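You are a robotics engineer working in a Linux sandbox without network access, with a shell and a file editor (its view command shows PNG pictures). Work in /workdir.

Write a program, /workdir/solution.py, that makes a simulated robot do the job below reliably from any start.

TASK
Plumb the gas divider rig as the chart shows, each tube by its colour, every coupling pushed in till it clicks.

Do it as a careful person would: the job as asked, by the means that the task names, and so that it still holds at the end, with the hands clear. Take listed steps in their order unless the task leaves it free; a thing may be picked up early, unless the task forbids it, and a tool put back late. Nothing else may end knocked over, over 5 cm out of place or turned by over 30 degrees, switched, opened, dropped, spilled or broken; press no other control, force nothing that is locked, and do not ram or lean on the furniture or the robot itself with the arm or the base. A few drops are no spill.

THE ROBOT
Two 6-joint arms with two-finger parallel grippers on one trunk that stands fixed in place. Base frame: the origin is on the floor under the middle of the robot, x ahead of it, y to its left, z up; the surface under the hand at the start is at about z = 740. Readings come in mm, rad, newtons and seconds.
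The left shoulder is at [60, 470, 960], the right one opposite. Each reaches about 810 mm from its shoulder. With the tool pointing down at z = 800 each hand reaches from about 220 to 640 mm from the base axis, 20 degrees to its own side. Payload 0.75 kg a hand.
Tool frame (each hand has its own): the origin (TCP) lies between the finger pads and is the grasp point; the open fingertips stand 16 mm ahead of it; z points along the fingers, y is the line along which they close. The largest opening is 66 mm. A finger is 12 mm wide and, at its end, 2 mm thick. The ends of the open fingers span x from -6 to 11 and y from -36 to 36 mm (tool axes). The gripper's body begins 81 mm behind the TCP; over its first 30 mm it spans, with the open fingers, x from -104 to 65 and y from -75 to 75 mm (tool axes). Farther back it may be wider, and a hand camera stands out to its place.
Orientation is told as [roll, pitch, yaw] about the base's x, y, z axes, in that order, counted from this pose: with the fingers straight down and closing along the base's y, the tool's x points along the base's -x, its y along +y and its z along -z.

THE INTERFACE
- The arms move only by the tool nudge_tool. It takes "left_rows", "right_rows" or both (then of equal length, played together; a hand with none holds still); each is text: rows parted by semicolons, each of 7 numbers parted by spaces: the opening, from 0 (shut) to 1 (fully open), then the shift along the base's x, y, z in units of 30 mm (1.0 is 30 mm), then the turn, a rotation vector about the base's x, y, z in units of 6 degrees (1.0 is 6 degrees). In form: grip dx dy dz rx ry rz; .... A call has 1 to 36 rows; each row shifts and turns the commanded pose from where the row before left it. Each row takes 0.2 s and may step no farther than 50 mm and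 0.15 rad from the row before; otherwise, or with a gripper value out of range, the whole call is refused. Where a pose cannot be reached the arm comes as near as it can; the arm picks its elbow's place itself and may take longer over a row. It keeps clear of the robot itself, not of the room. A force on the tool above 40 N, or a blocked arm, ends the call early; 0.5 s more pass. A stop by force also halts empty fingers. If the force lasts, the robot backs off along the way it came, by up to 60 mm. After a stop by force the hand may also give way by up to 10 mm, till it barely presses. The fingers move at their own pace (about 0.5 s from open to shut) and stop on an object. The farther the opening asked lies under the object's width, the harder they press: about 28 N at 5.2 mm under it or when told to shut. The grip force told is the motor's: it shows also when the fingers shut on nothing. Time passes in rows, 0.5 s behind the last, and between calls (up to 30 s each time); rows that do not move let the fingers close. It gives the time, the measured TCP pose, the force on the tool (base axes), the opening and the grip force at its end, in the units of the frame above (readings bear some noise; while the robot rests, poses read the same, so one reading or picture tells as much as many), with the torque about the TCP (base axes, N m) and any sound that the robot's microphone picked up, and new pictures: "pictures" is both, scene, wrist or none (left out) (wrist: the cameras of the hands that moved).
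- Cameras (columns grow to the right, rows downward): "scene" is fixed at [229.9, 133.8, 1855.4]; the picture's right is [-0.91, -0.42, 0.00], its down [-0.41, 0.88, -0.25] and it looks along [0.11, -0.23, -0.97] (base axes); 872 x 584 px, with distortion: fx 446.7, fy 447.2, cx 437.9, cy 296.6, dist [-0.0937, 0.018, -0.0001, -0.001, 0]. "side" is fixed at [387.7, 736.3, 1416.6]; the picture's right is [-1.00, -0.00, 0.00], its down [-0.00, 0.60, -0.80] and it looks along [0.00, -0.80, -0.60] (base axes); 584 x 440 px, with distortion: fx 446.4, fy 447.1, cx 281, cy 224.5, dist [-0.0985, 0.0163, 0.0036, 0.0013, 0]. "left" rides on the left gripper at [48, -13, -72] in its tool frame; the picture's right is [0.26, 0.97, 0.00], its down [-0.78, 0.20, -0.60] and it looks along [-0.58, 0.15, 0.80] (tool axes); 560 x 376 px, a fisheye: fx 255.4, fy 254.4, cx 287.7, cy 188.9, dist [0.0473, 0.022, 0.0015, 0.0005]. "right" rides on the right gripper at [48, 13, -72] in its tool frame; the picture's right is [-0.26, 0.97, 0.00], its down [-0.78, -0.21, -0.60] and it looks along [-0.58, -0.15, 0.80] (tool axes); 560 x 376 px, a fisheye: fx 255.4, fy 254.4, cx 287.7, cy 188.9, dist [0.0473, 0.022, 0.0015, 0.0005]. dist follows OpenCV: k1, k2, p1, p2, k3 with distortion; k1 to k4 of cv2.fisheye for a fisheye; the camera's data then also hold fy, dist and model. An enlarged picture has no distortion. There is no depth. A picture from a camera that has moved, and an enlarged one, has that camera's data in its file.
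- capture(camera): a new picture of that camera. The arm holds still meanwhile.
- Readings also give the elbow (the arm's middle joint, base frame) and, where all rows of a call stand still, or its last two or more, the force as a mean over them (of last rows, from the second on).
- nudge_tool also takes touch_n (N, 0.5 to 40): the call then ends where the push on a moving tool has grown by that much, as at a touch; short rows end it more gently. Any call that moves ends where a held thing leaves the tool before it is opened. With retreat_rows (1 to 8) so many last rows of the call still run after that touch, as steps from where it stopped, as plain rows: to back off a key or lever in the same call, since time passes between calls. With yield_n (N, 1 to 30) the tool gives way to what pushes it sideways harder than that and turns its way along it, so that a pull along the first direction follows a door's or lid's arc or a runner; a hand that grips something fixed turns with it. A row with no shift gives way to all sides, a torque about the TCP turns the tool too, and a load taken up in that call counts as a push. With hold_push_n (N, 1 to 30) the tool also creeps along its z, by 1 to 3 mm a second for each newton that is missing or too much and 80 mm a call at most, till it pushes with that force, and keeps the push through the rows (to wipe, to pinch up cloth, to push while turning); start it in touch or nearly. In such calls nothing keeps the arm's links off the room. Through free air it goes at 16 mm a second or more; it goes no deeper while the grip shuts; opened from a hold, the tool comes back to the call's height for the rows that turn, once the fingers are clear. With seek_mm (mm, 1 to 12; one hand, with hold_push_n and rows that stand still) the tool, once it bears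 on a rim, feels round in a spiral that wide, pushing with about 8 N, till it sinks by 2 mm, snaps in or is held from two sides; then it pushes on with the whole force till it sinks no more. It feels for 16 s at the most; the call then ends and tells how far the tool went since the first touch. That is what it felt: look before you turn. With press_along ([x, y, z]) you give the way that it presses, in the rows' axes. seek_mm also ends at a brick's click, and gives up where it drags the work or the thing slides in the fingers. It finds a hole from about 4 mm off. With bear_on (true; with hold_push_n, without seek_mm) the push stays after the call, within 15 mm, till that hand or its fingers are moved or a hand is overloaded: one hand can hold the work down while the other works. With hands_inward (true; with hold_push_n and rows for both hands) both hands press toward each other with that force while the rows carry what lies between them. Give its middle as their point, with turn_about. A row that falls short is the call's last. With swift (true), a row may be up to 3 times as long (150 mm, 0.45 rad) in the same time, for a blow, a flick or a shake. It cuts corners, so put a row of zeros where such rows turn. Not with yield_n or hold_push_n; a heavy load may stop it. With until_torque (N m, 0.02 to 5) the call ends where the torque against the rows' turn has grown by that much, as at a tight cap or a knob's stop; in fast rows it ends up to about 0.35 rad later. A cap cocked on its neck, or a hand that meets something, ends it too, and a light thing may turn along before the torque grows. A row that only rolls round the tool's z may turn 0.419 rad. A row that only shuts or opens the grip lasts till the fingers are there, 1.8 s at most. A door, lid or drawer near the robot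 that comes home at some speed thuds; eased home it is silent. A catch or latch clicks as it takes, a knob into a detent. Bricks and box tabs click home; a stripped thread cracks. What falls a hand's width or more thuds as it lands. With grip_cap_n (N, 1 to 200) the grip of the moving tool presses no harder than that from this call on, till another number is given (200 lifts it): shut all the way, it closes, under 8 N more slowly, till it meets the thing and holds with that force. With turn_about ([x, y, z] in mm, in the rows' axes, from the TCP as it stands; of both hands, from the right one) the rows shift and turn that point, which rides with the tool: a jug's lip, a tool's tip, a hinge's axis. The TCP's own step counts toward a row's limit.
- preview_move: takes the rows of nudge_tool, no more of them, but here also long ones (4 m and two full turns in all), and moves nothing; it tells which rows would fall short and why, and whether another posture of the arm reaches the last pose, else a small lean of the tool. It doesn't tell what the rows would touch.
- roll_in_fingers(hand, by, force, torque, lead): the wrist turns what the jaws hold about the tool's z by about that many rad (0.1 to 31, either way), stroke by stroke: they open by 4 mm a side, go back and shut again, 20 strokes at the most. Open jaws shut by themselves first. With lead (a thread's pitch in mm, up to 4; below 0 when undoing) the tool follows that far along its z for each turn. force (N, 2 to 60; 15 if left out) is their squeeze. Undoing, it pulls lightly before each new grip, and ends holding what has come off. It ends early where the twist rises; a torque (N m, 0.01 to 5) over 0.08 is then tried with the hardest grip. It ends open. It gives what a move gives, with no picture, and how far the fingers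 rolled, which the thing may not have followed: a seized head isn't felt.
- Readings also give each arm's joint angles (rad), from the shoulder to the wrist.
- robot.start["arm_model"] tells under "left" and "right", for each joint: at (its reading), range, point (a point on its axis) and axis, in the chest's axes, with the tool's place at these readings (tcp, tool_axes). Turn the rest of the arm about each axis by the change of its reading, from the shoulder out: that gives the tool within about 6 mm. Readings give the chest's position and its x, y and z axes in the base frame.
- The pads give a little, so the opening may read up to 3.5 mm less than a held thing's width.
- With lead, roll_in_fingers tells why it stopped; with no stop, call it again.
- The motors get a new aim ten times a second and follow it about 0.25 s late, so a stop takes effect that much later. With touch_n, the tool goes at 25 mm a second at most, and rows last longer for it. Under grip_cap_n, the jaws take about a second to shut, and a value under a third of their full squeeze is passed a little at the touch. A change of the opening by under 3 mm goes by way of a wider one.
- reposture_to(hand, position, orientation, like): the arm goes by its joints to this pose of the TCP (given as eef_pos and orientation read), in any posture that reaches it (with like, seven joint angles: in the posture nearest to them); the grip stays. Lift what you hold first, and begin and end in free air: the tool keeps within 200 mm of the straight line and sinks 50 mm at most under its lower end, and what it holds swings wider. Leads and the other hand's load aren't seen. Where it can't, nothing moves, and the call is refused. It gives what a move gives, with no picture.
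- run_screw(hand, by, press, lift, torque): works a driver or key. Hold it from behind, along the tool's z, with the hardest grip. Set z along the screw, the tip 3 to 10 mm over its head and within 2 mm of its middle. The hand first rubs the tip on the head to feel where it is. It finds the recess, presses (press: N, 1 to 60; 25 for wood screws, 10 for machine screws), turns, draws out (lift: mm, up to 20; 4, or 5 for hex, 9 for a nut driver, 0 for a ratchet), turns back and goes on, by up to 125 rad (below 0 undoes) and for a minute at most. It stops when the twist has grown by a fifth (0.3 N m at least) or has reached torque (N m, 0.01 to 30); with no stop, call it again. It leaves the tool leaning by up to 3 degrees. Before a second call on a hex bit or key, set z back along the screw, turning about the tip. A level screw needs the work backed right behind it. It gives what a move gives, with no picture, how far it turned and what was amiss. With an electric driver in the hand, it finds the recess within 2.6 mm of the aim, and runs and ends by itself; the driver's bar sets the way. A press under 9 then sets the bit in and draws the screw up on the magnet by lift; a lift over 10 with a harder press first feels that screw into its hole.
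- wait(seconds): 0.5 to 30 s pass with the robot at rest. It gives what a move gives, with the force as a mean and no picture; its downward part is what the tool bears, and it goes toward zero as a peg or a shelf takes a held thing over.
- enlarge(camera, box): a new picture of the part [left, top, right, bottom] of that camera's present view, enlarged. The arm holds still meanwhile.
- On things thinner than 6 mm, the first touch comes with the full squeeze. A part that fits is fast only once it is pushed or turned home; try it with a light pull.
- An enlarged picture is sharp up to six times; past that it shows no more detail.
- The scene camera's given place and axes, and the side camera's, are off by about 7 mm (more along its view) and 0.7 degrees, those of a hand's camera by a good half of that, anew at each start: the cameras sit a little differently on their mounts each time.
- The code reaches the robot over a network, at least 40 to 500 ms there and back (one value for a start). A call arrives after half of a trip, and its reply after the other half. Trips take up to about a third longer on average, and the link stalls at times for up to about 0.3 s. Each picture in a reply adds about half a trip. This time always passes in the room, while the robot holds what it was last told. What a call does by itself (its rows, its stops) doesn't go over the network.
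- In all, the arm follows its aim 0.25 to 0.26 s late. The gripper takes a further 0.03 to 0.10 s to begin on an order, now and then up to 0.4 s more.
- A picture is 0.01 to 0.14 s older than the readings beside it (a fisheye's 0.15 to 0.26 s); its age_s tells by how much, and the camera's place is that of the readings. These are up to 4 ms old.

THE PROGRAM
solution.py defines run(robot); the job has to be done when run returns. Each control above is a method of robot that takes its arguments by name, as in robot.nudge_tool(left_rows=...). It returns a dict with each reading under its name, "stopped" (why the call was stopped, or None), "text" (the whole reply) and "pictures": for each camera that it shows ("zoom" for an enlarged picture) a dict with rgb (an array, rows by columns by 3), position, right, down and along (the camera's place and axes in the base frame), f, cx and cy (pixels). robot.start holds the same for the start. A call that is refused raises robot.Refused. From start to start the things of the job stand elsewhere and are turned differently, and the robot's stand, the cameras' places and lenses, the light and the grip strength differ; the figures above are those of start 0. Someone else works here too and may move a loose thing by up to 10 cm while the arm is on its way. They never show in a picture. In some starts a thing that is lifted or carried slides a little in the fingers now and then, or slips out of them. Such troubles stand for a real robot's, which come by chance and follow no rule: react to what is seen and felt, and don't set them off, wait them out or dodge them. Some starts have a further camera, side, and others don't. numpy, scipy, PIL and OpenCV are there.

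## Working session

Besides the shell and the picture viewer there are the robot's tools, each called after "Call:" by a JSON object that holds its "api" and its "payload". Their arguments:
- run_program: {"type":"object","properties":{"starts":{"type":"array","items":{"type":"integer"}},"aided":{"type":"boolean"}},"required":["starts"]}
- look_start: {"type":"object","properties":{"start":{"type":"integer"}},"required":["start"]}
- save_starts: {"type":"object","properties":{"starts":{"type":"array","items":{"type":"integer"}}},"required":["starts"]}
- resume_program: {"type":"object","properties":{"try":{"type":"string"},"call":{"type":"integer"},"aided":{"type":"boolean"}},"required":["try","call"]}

Start 0 reads:
time: 0.0
left_eef_pos: [279.4, 79.2, 1095.3]
left_orientation: [0.01, 0.005, 0.0]
left_ft_force: [-0.3, 0.5, -0.6]
left_moment: [0.03, 0.03, -0.02]
left_opening: 66.1
left_grasp_force: 0.1
left_joint angles: [1.059, 0.354, 0.0, 0.967, 0.0, 1.834, 1.058]
left_elbow: [137.9, 331.1, 1221.0]
right_eef_pos: [347.6, -232.6, 1086.7]
right_orientation: [-0.009, 0.01, 0.002]
right_ft_force: [-0.3, -0.5, 0.0]
right_moment: [0.05, -0.03, -0.02]
right_opening: 66.1
right_grasp_force: 0.1
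right_joint angles: [0.691, 0.059, 0.0, 1.41, 0.0, 1.686, 0.688]
right_elbow: [119.7, -421.0, 1255.9]
chest position: [-0.0, 0.1, 959.9]
chest axes: [[1.0, 0.0, 0.0], [0.0, 1.0, 0.0], [0.0, 0.0, 1.0]]
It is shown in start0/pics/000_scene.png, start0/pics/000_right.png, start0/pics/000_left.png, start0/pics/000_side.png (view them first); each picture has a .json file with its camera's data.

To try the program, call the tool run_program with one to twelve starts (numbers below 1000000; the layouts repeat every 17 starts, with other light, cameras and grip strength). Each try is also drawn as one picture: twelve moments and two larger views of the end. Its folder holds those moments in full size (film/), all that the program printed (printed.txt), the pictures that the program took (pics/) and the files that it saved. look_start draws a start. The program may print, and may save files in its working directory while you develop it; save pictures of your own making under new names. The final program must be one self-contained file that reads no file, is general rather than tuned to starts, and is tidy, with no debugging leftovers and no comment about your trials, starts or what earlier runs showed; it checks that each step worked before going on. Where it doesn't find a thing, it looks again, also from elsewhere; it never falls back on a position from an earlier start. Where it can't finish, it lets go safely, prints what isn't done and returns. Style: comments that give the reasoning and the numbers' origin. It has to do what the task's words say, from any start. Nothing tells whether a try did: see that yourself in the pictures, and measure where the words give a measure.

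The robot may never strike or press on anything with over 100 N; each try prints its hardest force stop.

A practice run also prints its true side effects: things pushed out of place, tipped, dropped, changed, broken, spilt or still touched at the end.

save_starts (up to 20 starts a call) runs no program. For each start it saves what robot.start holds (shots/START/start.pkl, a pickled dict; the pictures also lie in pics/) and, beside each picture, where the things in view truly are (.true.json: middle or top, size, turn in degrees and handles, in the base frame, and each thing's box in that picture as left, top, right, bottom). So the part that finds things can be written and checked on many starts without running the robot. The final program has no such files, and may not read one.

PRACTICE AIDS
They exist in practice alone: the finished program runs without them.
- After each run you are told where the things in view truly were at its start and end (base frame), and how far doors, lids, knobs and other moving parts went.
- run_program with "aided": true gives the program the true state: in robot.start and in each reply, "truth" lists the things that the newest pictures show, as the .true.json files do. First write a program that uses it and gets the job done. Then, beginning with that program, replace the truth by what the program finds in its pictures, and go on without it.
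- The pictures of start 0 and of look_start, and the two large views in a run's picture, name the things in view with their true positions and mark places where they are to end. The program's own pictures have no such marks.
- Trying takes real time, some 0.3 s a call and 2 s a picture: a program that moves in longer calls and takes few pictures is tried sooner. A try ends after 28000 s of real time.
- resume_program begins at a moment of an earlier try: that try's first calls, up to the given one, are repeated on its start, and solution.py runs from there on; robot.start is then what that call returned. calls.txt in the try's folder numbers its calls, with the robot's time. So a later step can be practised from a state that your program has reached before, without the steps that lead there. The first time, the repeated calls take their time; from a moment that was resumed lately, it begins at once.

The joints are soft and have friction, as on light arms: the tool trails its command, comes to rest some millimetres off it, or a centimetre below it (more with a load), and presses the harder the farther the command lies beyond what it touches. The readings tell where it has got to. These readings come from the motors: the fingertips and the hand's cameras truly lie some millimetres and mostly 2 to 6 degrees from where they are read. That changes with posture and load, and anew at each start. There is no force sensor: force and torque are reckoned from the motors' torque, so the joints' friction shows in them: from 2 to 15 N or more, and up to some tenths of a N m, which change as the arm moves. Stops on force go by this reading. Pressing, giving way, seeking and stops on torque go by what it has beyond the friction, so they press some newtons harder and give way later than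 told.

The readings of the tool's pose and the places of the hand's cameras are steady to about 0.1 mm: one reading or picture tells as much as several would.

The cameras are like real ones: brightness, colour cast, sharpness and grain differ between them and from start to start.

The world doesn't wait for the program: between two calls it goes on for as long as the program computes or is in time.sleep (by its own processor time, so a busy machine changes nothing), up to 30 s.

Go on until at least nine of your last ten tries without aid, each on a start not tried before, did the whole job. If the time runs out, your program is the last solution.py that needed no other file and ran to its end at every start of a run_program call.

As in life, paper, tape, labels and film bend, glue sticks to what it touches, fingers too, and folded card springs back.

```bash
cd /workdir; ls -laR . | head -50; cat start0/pics/*.json; nproc; free -g; python3 -V
```

```text
.:
total 16
drwxr-xr-x  4 agent agent 4096 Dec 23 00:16 .
drwxr-xr-x 22 root  root  4096 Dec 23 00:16 ..
drwxr-xr-x  2 agent agent 4096 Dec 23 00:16 pics
drwxr-xr-x  3 agent agent 4096 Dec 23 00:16 start0

./pics:
total 8
drwxr-xr-x 2 agent agent 4096 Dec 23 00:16 .
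drwxr-xr-x 4 agent agent 4096 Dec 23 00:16 ..

./start0:
total 12
drwxr-xr-x 3 agent agent 4096 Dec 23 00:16 .
drwxr-xr-x 4 agent agent 4096 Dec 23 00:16 ..
drwxr-xr-x 2 agent agent 4096 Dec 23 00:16 pics

./start0/pics:
total 1624
drwxr-xr-x 2 agent agent   4096 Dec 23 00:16 .
drwxr-xr-x 3 agent agent   4096 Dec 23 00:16 ..
-rw-r--r-- 1 agent agent    264 Jan  1  1970 000_left.json
-rw-r--r-- 1 agent agent 318576 Jan  1  1970 000_left.png
-rw-r--r-- 1 agent agent    272 Jan  1  1970 000_right.json
-rw-r--r-- 1 agent agent 291738 Jan  1  1970 000_right.png
-rw-r--r-- 1 agent agent    274 Jan  1  1970 000_scene.json
-rw-r--r-- 1 agent agent 685373 Jan  1  1970 000_scene.png
-rw-r--r-- 1 agent agent    270 Jan  1  1970 000_side.json
-rw-r--r-- 1 agent agent 332808 Jan  1  1970 000_side.png
{"position": [231.2, 65.4, 1168.3], "right": [-0.2546, 0.967, 0.0118], "down": [0.779, 0.198, 0.595], "along": [0.573, 0.1606, -0.8036], "f": 255.4, "cx": 287.7, "cy": 188.9, "fy": 254.4, "dist": [0.0473, 0.022, 0.0015, 0.0005], "model": "fisheye", "age_s": 0.245}{"position": [300.5, -219.7, 1159.4], "right": [0.2548, 0.9669, -0.0108], "down": [0.7815, -0.1993, 0.5912], "along": [0.5695, -0.1591, -0.8065], "f": 255.4, "cx": 287.7, "cy": 188.9, "fy": 254.4, "dist": [0.0473, 0.022, 0.0015, 0.0005], "model": "fisheye", "age_s": 0.22}{"position": [229.9, 133.8, 1855.4], "right": [-0.9071, -0.421, 0.0], "down": [-0.4075, 0.8779, -0.2516], "along": [0.1059, -0.2282, -0.9678], "f": 446.7, "cx": 437.9, "cy": 296.6, "fy": 447.2, "dist": [-0.0937, 0.018, -0.0001, -0.001, 0], "model": "radial", "age_s": 0.104}{"position": [387.7, 736.3, 1416.6], "right": [-1.0, -0.0037, 0.0], "down": [-0.0022, 0.599, -0.8008], "along": [0.0029, -0.8008, -0.599], "f": 446.4, "cx": 281.0, "cy": 224.5, "fy": 447.1, "dist":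 [-0.0985, 0.0163, 0.0036, 0.0013, 0], "model": "radial", "age_s": 0.068}2
               total        used        free      shared  buff/cache   available
Mem:               3           0           3           0           0           3
Swap:              0           0           0
Python 3.13.15
```

View /workdir/start0/pics/000_scene.png

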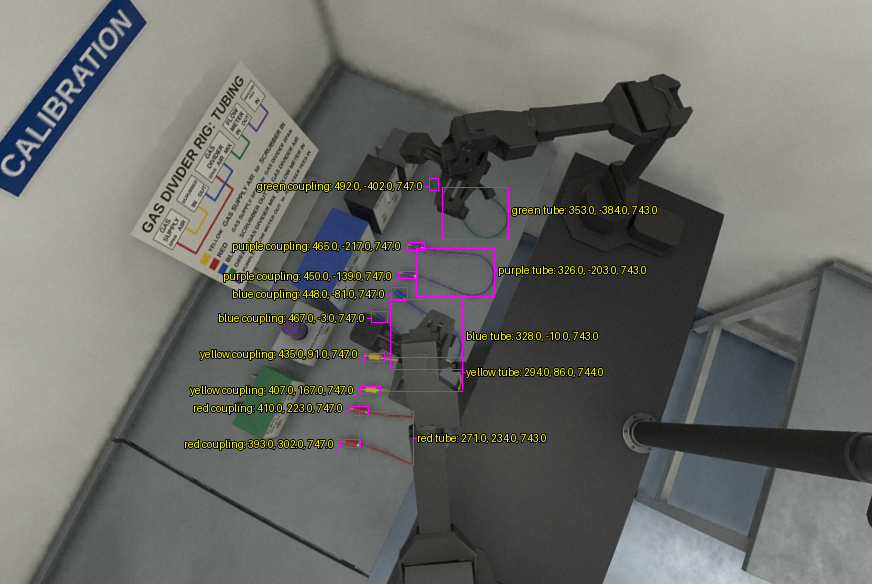

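View /workdir/start0/pics/000_right.png

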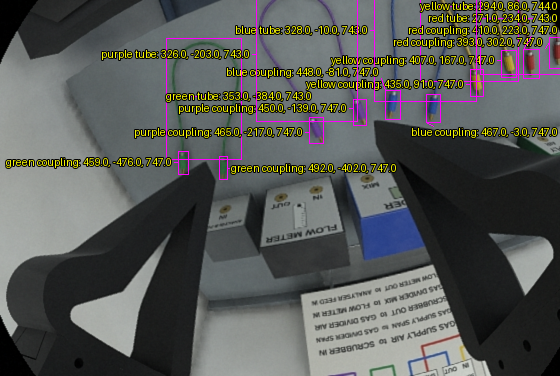

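View /workdir/start0/pics/000_left.png

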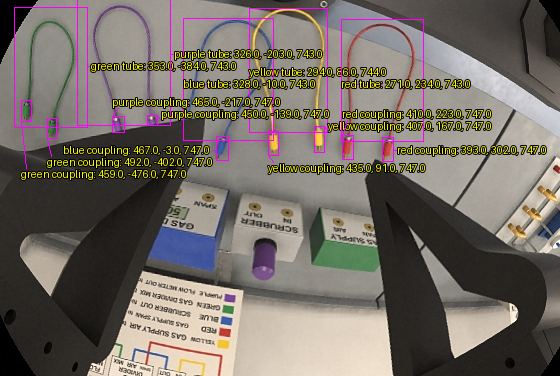

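View /workdir/start0/pics/000_side.png

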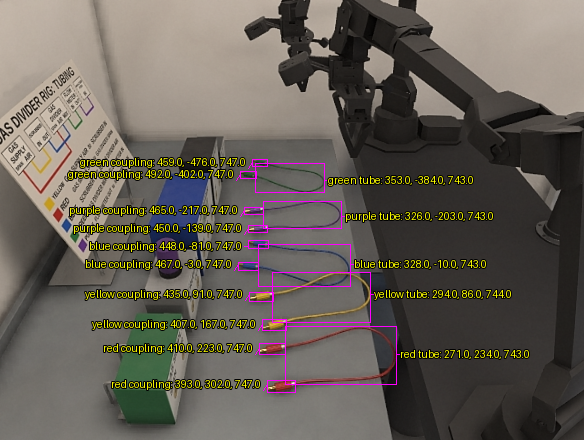

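Call:
{"api": "save_starts", "payload": {"starts": [0,1,2,3,4,5,6,7,8,9,10,11,12,13,14,15,16,17,18,19]}}

```text
shots/0: start.pkl, pics/000_scene.true.json, pics/000_right.true.json, pics/000_left.true.json, pics/000_side.true.json
shots/1: start.pkl, pics/000_scene.true.json, pics/000_right.true.json, pics/000_left.true.json, pics/000_side.true.json
shots/2: start.pkl, pics/000_scene.true.json, pics/000_right.true.json, pics/000_left.true.json, pics/000_side.true.json
shots/3: start.pkl, pics/000_scene.true.json, pics/000_right.true.json, pics/000_left.true.json, pics/000_side.true.json
shots/4: start.pkl, pics/000_scene.true.json, pics/000_right.true.json, pics/000_left.true.json, pics/000_side.true.json
shots/5: start.pkl, pics/000_scene.true.json, pics/000_right.true.json, pics/000_left.true.json, pics/000_side.true.json
shots/6: start.pkl, pics/000_scene.true.json, pics/000_right.true.json, pics/000_left.true.json, pics/000_side.true.json
shots/7: start.pkl, pics/000_scene.true.json, pics/000_right.true.json, pics/000_left.true.json, pics/000_side.true.json
shots/8: start.pkl, pics/000_scene.true.json, pics/000_right.true.json, pics/000_left.true.json, pics/000_side.true.json
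shots/9: start.pkl, pics/000_scene.true.json, pics/000_right.true.json, pics/000_left.true.json, pics/000_side.true.json
shots/10: start.pkl, pics/000_scene.true.json, pics/000_right.true.json, pics/000_left.true.json, pics/000_side.true.json
shots/11: start.pkl, pics/000_scene.true.json, pics/000_right.true.json, pics/000_left.true.json, pics/000_side.true.json
shots/12: start.pkl, pics/000_scene.true.json, pics/000_right.true.json, pics/000_left.true.json, pics/000_side.true.json
shots/13: start.pkl, pics/000_scene.true.json, pics/000_right.true.json, pics/000_left.true.json, pics/000_side.true.json
shots/14: start.pkl, pics/000_scene.true.json, pics/000_right.true.json, pics/000_left.true.json, pics/000_side.true.json
shots/15: start.pkl, pics/000_scene.true.json, pics/000_right.true.json, pics/000_left.true.json, pics/000_side.true.json
shots/16: start.pkl, pics/000_scene.true.json, pics/000_right.true.json, pics/000_left.true.json, pics/000_side.true.json
shots/17: start.pkl, pics/000_scene.true.json, pics/000_right.true.json, pics/000_left.true.json, pics/000_side.true.json
shots/18: start.pkl, pics/000_scene.true.json, pics/000_right.true.json, pics/000_left.true.json, pics/000_side.true.json
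shots/19: start.pkl, pics/000_scene.true.json, pics/000_right.true.json, pics/000_left.true.json, pics/000_side.true.json
```

Call:
{"api": "look_start", "payload": {"start": 1}}

```text
time: 0.0
left_eef_pos: [349.5, 61.0, 1033.0]
left_orientation: [0.014, 0.009, 0.0]
left_ft_force: [-0.4, 1.2, -0.1]
left_moment: [-0.09, -0.04, 0.01]
left_opening: 66.0
left_grasp_force: 0.1
left_joint angles: [0.956, 0.553, 0.0, 0.855, 0.0, 1.751, 0.953]
left_elbow: [180.0, 300.0, 1183.9]
right_eef_pos: [294.7, -197.5, 1127.7]
right_orientation: [-0.007, 0.003, 0.002]
right_ft_force: [-0.8, 0.1, -0.6]
right_moment: [0.0, -0.03, 0.0]
right_opening: 66.0
right_grasp_force: 0.1
right_joint angles: [0.86, 0.031, 0.0, 1.306, -0.002, 1.812, 0.859]
right_elbow: [105.0, -417.9, 1257.9]
chest position: [0.1, 0.2, 959.9]
chest axes: [[1.0, 0.0004, 0.0], [-0.0004, 1.0, 0.0], [0.0, 0.0, 1.0]]
pictures: runs/002_start1/pics/000_scene.png, runs/002_start1/pics/000_right.png, runs/002_start1/pics/000_left.png, runs/002_start1/pics/000_side.png
```

```bash
cd /workdir; ls shots/0 shots/0/pics; cat shots/0/pics/000_scene.true.json; echo; python3 -c "
import pickle
d=pickle.load(open('shots/0/start.pkl','rb'))
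for k,v in d.items():
    if k=='pictures':
        for c,p in v.items(): print(c,{a:(b if a!='rgb' else b.shape) for a,b in p.items()})
    else: print(k,v)
"; pip list 2>/dev/null
```

```text
shots/0:
pics
start.pkl

shots/0/pics:
000_left.json
000_left.png
000_left.true.json
000_right.json
000_right.png
000_right.true.json
000_scene.json
000_scene.png
000_scene.true.json
000_side.json
000_side.png
000_side.true.json
{"time_s": 0.0, "things": [{"name": "yellow tube", "centre": [294.0, 86.0, 744.0], "corners": [[211.0, 94.0, 742.0], [239.0, 26.0, 746.0], [412.0, 84.0, 747.0], [384.0, 159.0, 747.0]], "top_z": 747.0, "box": [379, 357, 462, 391]}, {"name": "yellow coupling", "centre": [407.0, 167.0, 747.0], "size": [14.0, 14.0, 48.0], "yaw": -69.0, "tilt": 90, "foot_top_z": [740.0, 754.0], "box": [360, 386, 380, 393]}, {"name": "yellow coupling", "centre": [435.0, 91.0, 747.0], "size": [14.0, 14.0, 48.0], "yaw": -74.0, "tilt": 90, "foot_top_z": [740.0, 754.0], "box": [364, 353, 384, 361]}, {"name": "red tube", "centre": [271.0, 234.0, 743.0], "corners": [[193.0, 257.0, 741.0], [210.0, 181.0, 742.0], [387.0, 218.0, 747.0], [370.0, 297.0, 747.0]], "top_z": 747.0, "box": [359, 411, 413, 465]}, {"name": "red coupling", "centre": [393.0, 302.0, 747.0], "size": [14.0, 14.0, 48.0], "yaw": -78.0, "tilt": 90, "foot_top_z": [740.0, 754.0], "box": [340, 439, 360, 447]}, {"name": "red coupling", "centre": [410.0, 223.0, 747.0], "size": [14.0, 14.0, 48.0], "yaw": -78.0, "tilt": 90, "foot_top_z": [740.0, 754.0], "box": [349, 406, 368, 415]}, {"name": "blue tube", "centre": [328.0, -10.0, 743.0], "corners": [[249.0, -30.0, 742.0], [425.0, -75.0, 747.0], [443.0, 1.0, 747.0], [268.0, 46.0, 742.0]], "top_z": 747.0, "box": [390, 299, 462, 369]}, {"name": "blue coupling", "centre": [467.0, -3.0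, 747.0], "size": [14.0, 14.0, 48.0], "yaw": -102.0, "tilt": 90, "foot_top_z": [740.0, 754.0], "box": [371, 311, 387, 322]}, {"name": "blue coupling", "centre": [448.0, -81.0, 747.0], "size": [14.0, 14.0, 48.0], "yaw": -104.0, "tilt": 90, "foot_top_z": [740.0, 754.0], "box": [391, 287, 407, 300]}, {"name": "green tube", "centre": [353.0, -384.0, 743.0], "corners": [[272.0, -391.0, 742.0], [437.0, -466.0, 747.0], [470.0, -393.0, 747.0], [304.0, -320.0, 742.0]], "top_z": 747.0, "box": [442, 187, 508, 239]}, {"name": "green coupling", "centre": [492.0, -402.0, 747.0], "size": [14.0, 14.0, 48.0], "yaw": -114.0, "tilt": 90, "foot_top_z": [740.0, 754.0], "box": [429, 178, 438, 190]}, {"name": "green coupling", "centre": [459.0, -476.0, 747.0], "size": [14.0, 14.0, 48.0], "yaw": -114.0, "tilt": 90, "foot_top_z": [740.0, 754.0]}, {"name": "purple tube", "centre": [326.0, -203.0, 743.0], "corners": [[249.0, -178.0, 742.0], [264.0, -255.0, 742.0], [442.0, -222.0, 747.0], [427.0, -143.0, 747.0]], "top_z": 747.0, "box": [416, 248, 494, 296]}, {"name": "purple coupling", "centre": [450.0, -139.0, 747.0], "size": [14.0, 14.0, 48.0], "yaw": -79.0, "tilt": 90, "foot_top_z": [740.0, 754.0], "box": [398, 271, 417, 278]}, {"name": "purple coupling", "centre": [465.0, -217.0, 747.0], "size": [14.0, 14.0, 48.0], "yaw": -79.0, "tilt": 90, "foot_top_z": [740.0, 754.0], "box": [407, 242, 424, 250]}]}
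stopped None
text time: 0.0
left_eef_pos: [279.4, 79.2, 1095.3]
left_orientation: [0.01, 0.005, 0.0]
left_ft_force: [-0.3, 0.5, -0.6]
left_moment: [0.03, 0.03, -0.02]
left_opening: 66.1
left_grasp_force: 0.1
left_joint angles: [1.059, 0.354, 0.0, 0.967, 0.0, 1.834, 1.058]
left_elbow: [137.9, 331.1, 1221.0]
right_eef_pos: [347.6, -232.6, 1086.7]
right_orientation: [-0.009, 0.01, 0.002]
right_ft_force: [-0.3, -0.5, 0.0]
right_moment: [0.05, -0.03, -0.02]
right_opening: 66.1
right_grasp_force: 0.1
right_joint angles: [0.691, 0.059, 0.0, 1.41, 0.0, 1.686, 0.688]
right_elbow: [119.7, -421.0, 1255.9]
chest position: [-0.0, 0.1, 959.9]
chest axes: [[1.0, 0.0, 0.0], [0.0, 1.0, 0.0], [0.0, 0.0, 1.0]]
time 0.0
left_eef_pos [279.4, 79.2, 1095.3]
left_orientation [0.01, 0.005, 0.0]
left_ft_force [-0.3, 0.5, -0.6]
left_moment [0.03, 0.03, -0.02]
left_opening 66.1
left_grasp_force 0.1
left_joint angles [1.059, 0.354, 0.0, 0.967, 0.0, 1.834, 1.058]
left_elbow [137.9, 331.1, 1221.0]
right_eef_pos [347.6, -232.6, 1086.7]
right_orientation [-0.009, 0.01, 0.002]
right_ft_force [-0.3, -0.5, 0.0]
right_moment [0.05, -0.03, -0.02]
right_opening 66.1
right_grasp_force 0.1
right_joint angles [0.691, 0.059, 0.0, 1.41, 0.0, 1.686, 0.688]
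right_elbow [119.7, -421.0, 1255.9]
chest position [-0.0, 0.1, 959.9]
chest axes [[1.0, 0.0, 0.0], [0.0, 1.0, 0.0], [0.0, 0.0, 1.0]]
scene {'position': array([ 229.9,  133.8, 1855.4]), 'right': array([-0.9071, -0.421 ,  0.    ]), 'down': array([-0.4075,  0.8779, -0.2516]), 'along': array([ 0.1059, -0.2282, -0.9678]), 'f': 446.7, 'cx': 437.9, 'cy': 296.6, 'fy': 447.2, 'dist': array([-0.0937,  0.018 , -0.0001, -0.001 ,  0.    ]), 'model': 'radial', 'age_s': 0.104, 'rgb': (584, 872, 3)}
right {'position': array([ 300.5, -219.7, 1159.4]), 'right': array([ 0.2548,  0.9669, -0.0108]), 'down': array([ 0.7815, -0.1993,  0.5912]), 'along': array([ 0.5695, -0.1591, -0.8065]), 'f': 255.4, 'cx': 287.7, 'cy': 188.9, 'fy': 254.4, 'dist': array([0.0473, 0.022 , 0.0015, 0.0005]), 'model': 'fisheye', 'age_s': 0.22, 'rgb': (376, 560, 3)}
left {'position': array([ 231.2,   65.4, 1168.3]), 'right': array([-0.2546,  0.967 ,  0.0118]), 'down': array([0.779, 0.198, 0.595]), 'along': array([ 0.573 ,  0.1606, -0.8036]), 'f': 255.4, 'cx': 287.7, 'cy': 188.9, 'fy': 254.4, 'dist': array([0.0473, 0.022 , 0.0015, 0.0005]), 'model': 'fisheye', 'age_s': 0.245, 'rgb': (376, 560, 3)}
side {'position': array([ 387.7,  736.3, 1416.6]), 'right': array([-1.    , -0.0037,  0.    ]), 'down': array([-0.0022,  0.599 , -0.8008]), 'along': array([ 0.0029, -0.8008, -0.599 ]), 'f': 446.4, 'cx': 281.0, 'cy': 224.5, 'fy': 447.1, 'dist': array([-0.0985,  0.0163,  0.0036,  0.0013,  0.    ]), 'model': 'radial', 'age_s': 0.068, 'rgb': (440, 584, 3)}
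arm_model {'left': {'at': [1.05941, 0.3543, 0.0, 0.96604, 0.00017, 1.83417, 1.05784], 'range': [[-3.05433, 3.05433], [-1.81514, 1.22173], [0.0, 0.0], [0.03491, 3.10669], [-3.05433, 3.05433], [-1.8326, 2.19911], [-3.05433, 3.05433]], 'point': [[60.0, 470.0, -48.1], [60.0, 470.0, 0.0], [60.0, 470.0, 0.0], [138.3, 330.5, 260.7], [233.1, 161.6, 310.3], [280.5, 77.1, 335.1], [279.8, 78.2, 230.3]], 'axis': [[0.0, 0.0, -1.0], [0.8721, 0.4894, 0.0], [0.0, 0.0, 0.0], [0.8721, 0.4894, 0.0], [-0.4741, 0.8449, -0.2478], [0.8721, 0.4894, -0.0001], [0.0064, -0.0112, 0.9999]], 'slides': [False, False, False, False, False, False, False], 'tcp': [279.3, 79.3, 135.3], 'tool_axes': [[-1.0, 0.0007, 0.0056], [0.0008, 0.9999, 0.0112], [-0.0056, 0.0112, -0.9999]]}, 'right': {'at': [0.69028, 0.05917, 0.0, 1.40988, 0.00017, 1.68599, 0.68749], 'range': [[-3.05433, 3.05433], [-1.81514, 1.22173], [0.0, 0.0], [0.03491, 3.10669], [-3.05433, 3.05433], [-1.8326, 2.19911], [-3.05433, 3.05433]], 'point': [[60.0, -470.0, -48.0], [60.0, -470.0, 0.0], [60.0, -470.0, 0.0], [119.5, -420.9, 296.0], [272.9, -294.2, 316.3], [349.6, -230.8, 326.4], [348.5, -231.7, 221.7]], 'axis': [[0.0, 0.0, 1.0], [-0.6368, 0.7711, 0.0], [0.0, 0.0, 0.0], [-0.6368, 0.7711, 0.0], [0.7671, 0.6335, 0.1016], [-0.6368, 0.7711, 0.0001], [-0.0104, -0.0085, -0.9999]], 'slides': [False, False, False, False, False, False, False], 'tcp': [347.6, -232.5, 126.7], 'tool_axes': [[-1.0, -0.0019, 0.0096], [-0.002, 1.0, -0.0085], [-0.0096, -0.0085, -0.9999]]}}
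```

```bash
cd /workdir; mkdir -p v; python3 -c "
import pickle,cv2,numpy as np
ims=[]
for s in range(20):
    d=pickle.load(open(f'shots/{s}/start.pkl','rb'))
    print(s,list(d['pictures']),d['pictures']['scene']['position'],d['pictures']['scene']['rgb'].shape,d['pictures']['scene']['f'],d['pictures'].get('side',{}).get('position'),d['left_eef_pos'],d['right_eef_pos'],d['chest position'])
    ims.append(cv2.resize(d['pictures']['scene']['rgb'],(872,584))[:,:,::-1])
for k in range(5):
    cv2.imwrite(f'v/sc{k}.png',np.vstack([np.hstack(ims[4*k:4*k+2]),np.hstack(ims[4*k+2:4*k+4])]))
"
```

```text
0 ['scene', 'right', 'left', 'side'] [ 229.9  133.8 1855.4] (584, 872, 3) 446.7 [ 387.7  736.3 1416.6] [279.4, 79.2, 1095.3] [347.6, -232.6, 1086.7] [-0.0, 0.1, 959.9]
1 ['scene', 'right', 'left', 'side'] [ 293.7  661.3 1466.8] (584, 872, 3) 550.5 [ 277.9 -337.8 1824.7] [349.5, 61.0, 1033.0] [294.7, -197.5, 1127.7] [0.1, 0.2, 959.9]
2 ['scene', 'right', 'left', 'side'] [ 345.8  588.4 1547.3] (584, 872, 3) 578.1 [ 309.4 -174.3 1868.7] [349.9, 56.1, 1033.6] [290.8, -203.2, 1123.8] [-0.1, 0.1, 959.9]
3 ['scene', 'right', 'left', 'side'] [ 324.8  598.6 1488.5] (584, 872, 3) 537.3 [ 251.  1211.1 1913.1] [290.1, -13.5, 1033.1] [317.1, -273.5, 1152.6] [-0.2, 0.1, 960.0]
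4 ['scene', 'right', 'left', 'side'] [ 333.5  791.3 1451. ] (584, 872, 3) 571.7 [ 277.1 1849.4 2114. ] [330.1, 127.9, 1034.5] [309.8, -171.3, 1056.4] [0.0, 0.1, 960.2]
5 ['scene', 'right', 'left', 'side'] [  73.   975.4 1644.6] (584, 872, 3) 723.3 [ 507.5 1362.9 1861.3] [335.9, 112.6, 1034.1] [287.9, -206.6, 1143.1] [-0.0, 0.1, 960.2]
6 ['scene', 'right', 'left', 'side'] [ 505.   596.5 1604.4] (584, 872, 3) 575.8 [-107.2  572.2 1938.5] [349.9, 55.2, 1034.0] [381.9, -268.1, 1077.1] [0.0, 0.0, 960.0]
7 ['scene', 'right', 'left', 'side'] [ 439.4  715.2 1441.4] (584, 872, 3) 616.9 [  21.5  934.1 2242.5] [351.9, 42.7, 1032.8] [323.9, -309.5, 1069.5] [0.1, 0.0, 960.1]
8 ['scene', 'right', 'left', 'side'] [ 602.1  504.7 1629.1] (584, 872, 3) 567.0 [ 141.9   36.8 1829.1] [353.0, 32.3, 1032.6] [365.0, -310.8, 1059.1] [0.0, 0.0, 960.1]
9 ['scene', 'right', 'left', 'side'] [ 419.   721.3 1412.2] (584, 872, 3) 600.2 [ 409.  1379.  1772.5] [348.8, 63.8, 1033.9] [341.7, -241.5, 1098.9] [-0.0, -0.0, 960.1]
10 ['scene', 'right', 'left', 'side'] [ 570.   564.9 1626.6] (584, 872, 3) 541.6 [ 130.4  300.2 2140.7] [333.1, 119.0, 1035.0] [312.2, -167.7, 1085.5] [0.2, -0.0, 960.0]
11 ['scene', 'right', 'left', 'side'] [ 100.3 1017.9 2181.2] (584, 872, 3) 723.3 [ 508.3  553.7 1627.9] [283.2, 62.5, 1077.4] [427.8, -317.4, 1035.1] [-0.1, -0.1, 960.0]
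12 ['scene', 'right', 'left', 'side'] [ 222.3  698.2 1523.2] (584, 872, 3) 630.9 [  95.5 1287.6 1969.4] [285.8, 51.5, 1067.0] [282.5, -214.6, 1129.1] [-0.1, -0.0, 960.1]
13 ['scene', 'right', 'left', 'side'] [ 278.3  697.9 1417.1] (584, 872, 3) 629.0 [ 153.  1346.  1788.5] [350.8, 47.6, 1032.7] [308.0, -283.5, 1113.8] [0.1, 0.2, 959.9]
14 ['scene', 'right', 'left', 'side'] [ 297.6  624.4 1589.7] (584, 872, 3) 572.2 [ 117.2 -534.5 1735.2] [286.6, 46.6, 1095.1] [343.1, -289.7, 1085.7] [0.0, -0.1, 960.0]
15 ['scene', 'right', 'left', 'side'] [-218.   458.8 1482.9] (584, 872, 3) 587.0 [  81.3 -398.3 2154.2] [339.1, 103.5, 1033.7] [359.0, -214.3, 1035.5] [-0.1, 0.1, 960.0]
16 ['scene', 'right', 'left', 'side'] [ 295.2  744.9 1434.2] (584, 872, 3) 536.7 [ 235.5 1387.9 1815.5] [348.2, 66.0, 1033.4] [310.1, -171.4, 1109.9] [-0.0, -0.1, 960.1]
17 ['scene', 'right', 'left', 'side'] [ 328.1  703.  1457.2] (584, 872, 3) 573.8 [ 343.8 -357.7 1861.4] [338.0, 105.3, 1034.4] [304.0, -182.2, 1083.1] [0.0, -0.1, 960.1]
18 ['scene', 'right', 'left', 'side'] [ 365.4 1018.2 1563.7] (584, 872, 3) 723.3 [ -40.3  890.4 2227.5] [290.5, 16.4, 1077.5] [438.3, -306.9, 1035.4] [-0.0, 0.0, 960.0]
19 ['scene', 'right', 'left', 'side'] [ 438.8  418.8 1707.9] (584, 872, 3) 588.5 [ 201.2 -595.5 1708. ] [350.1, 55.6, 1033.6] [350.8, -228.5, 1064.0] [-0.1, -0.1, 959.9]
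```

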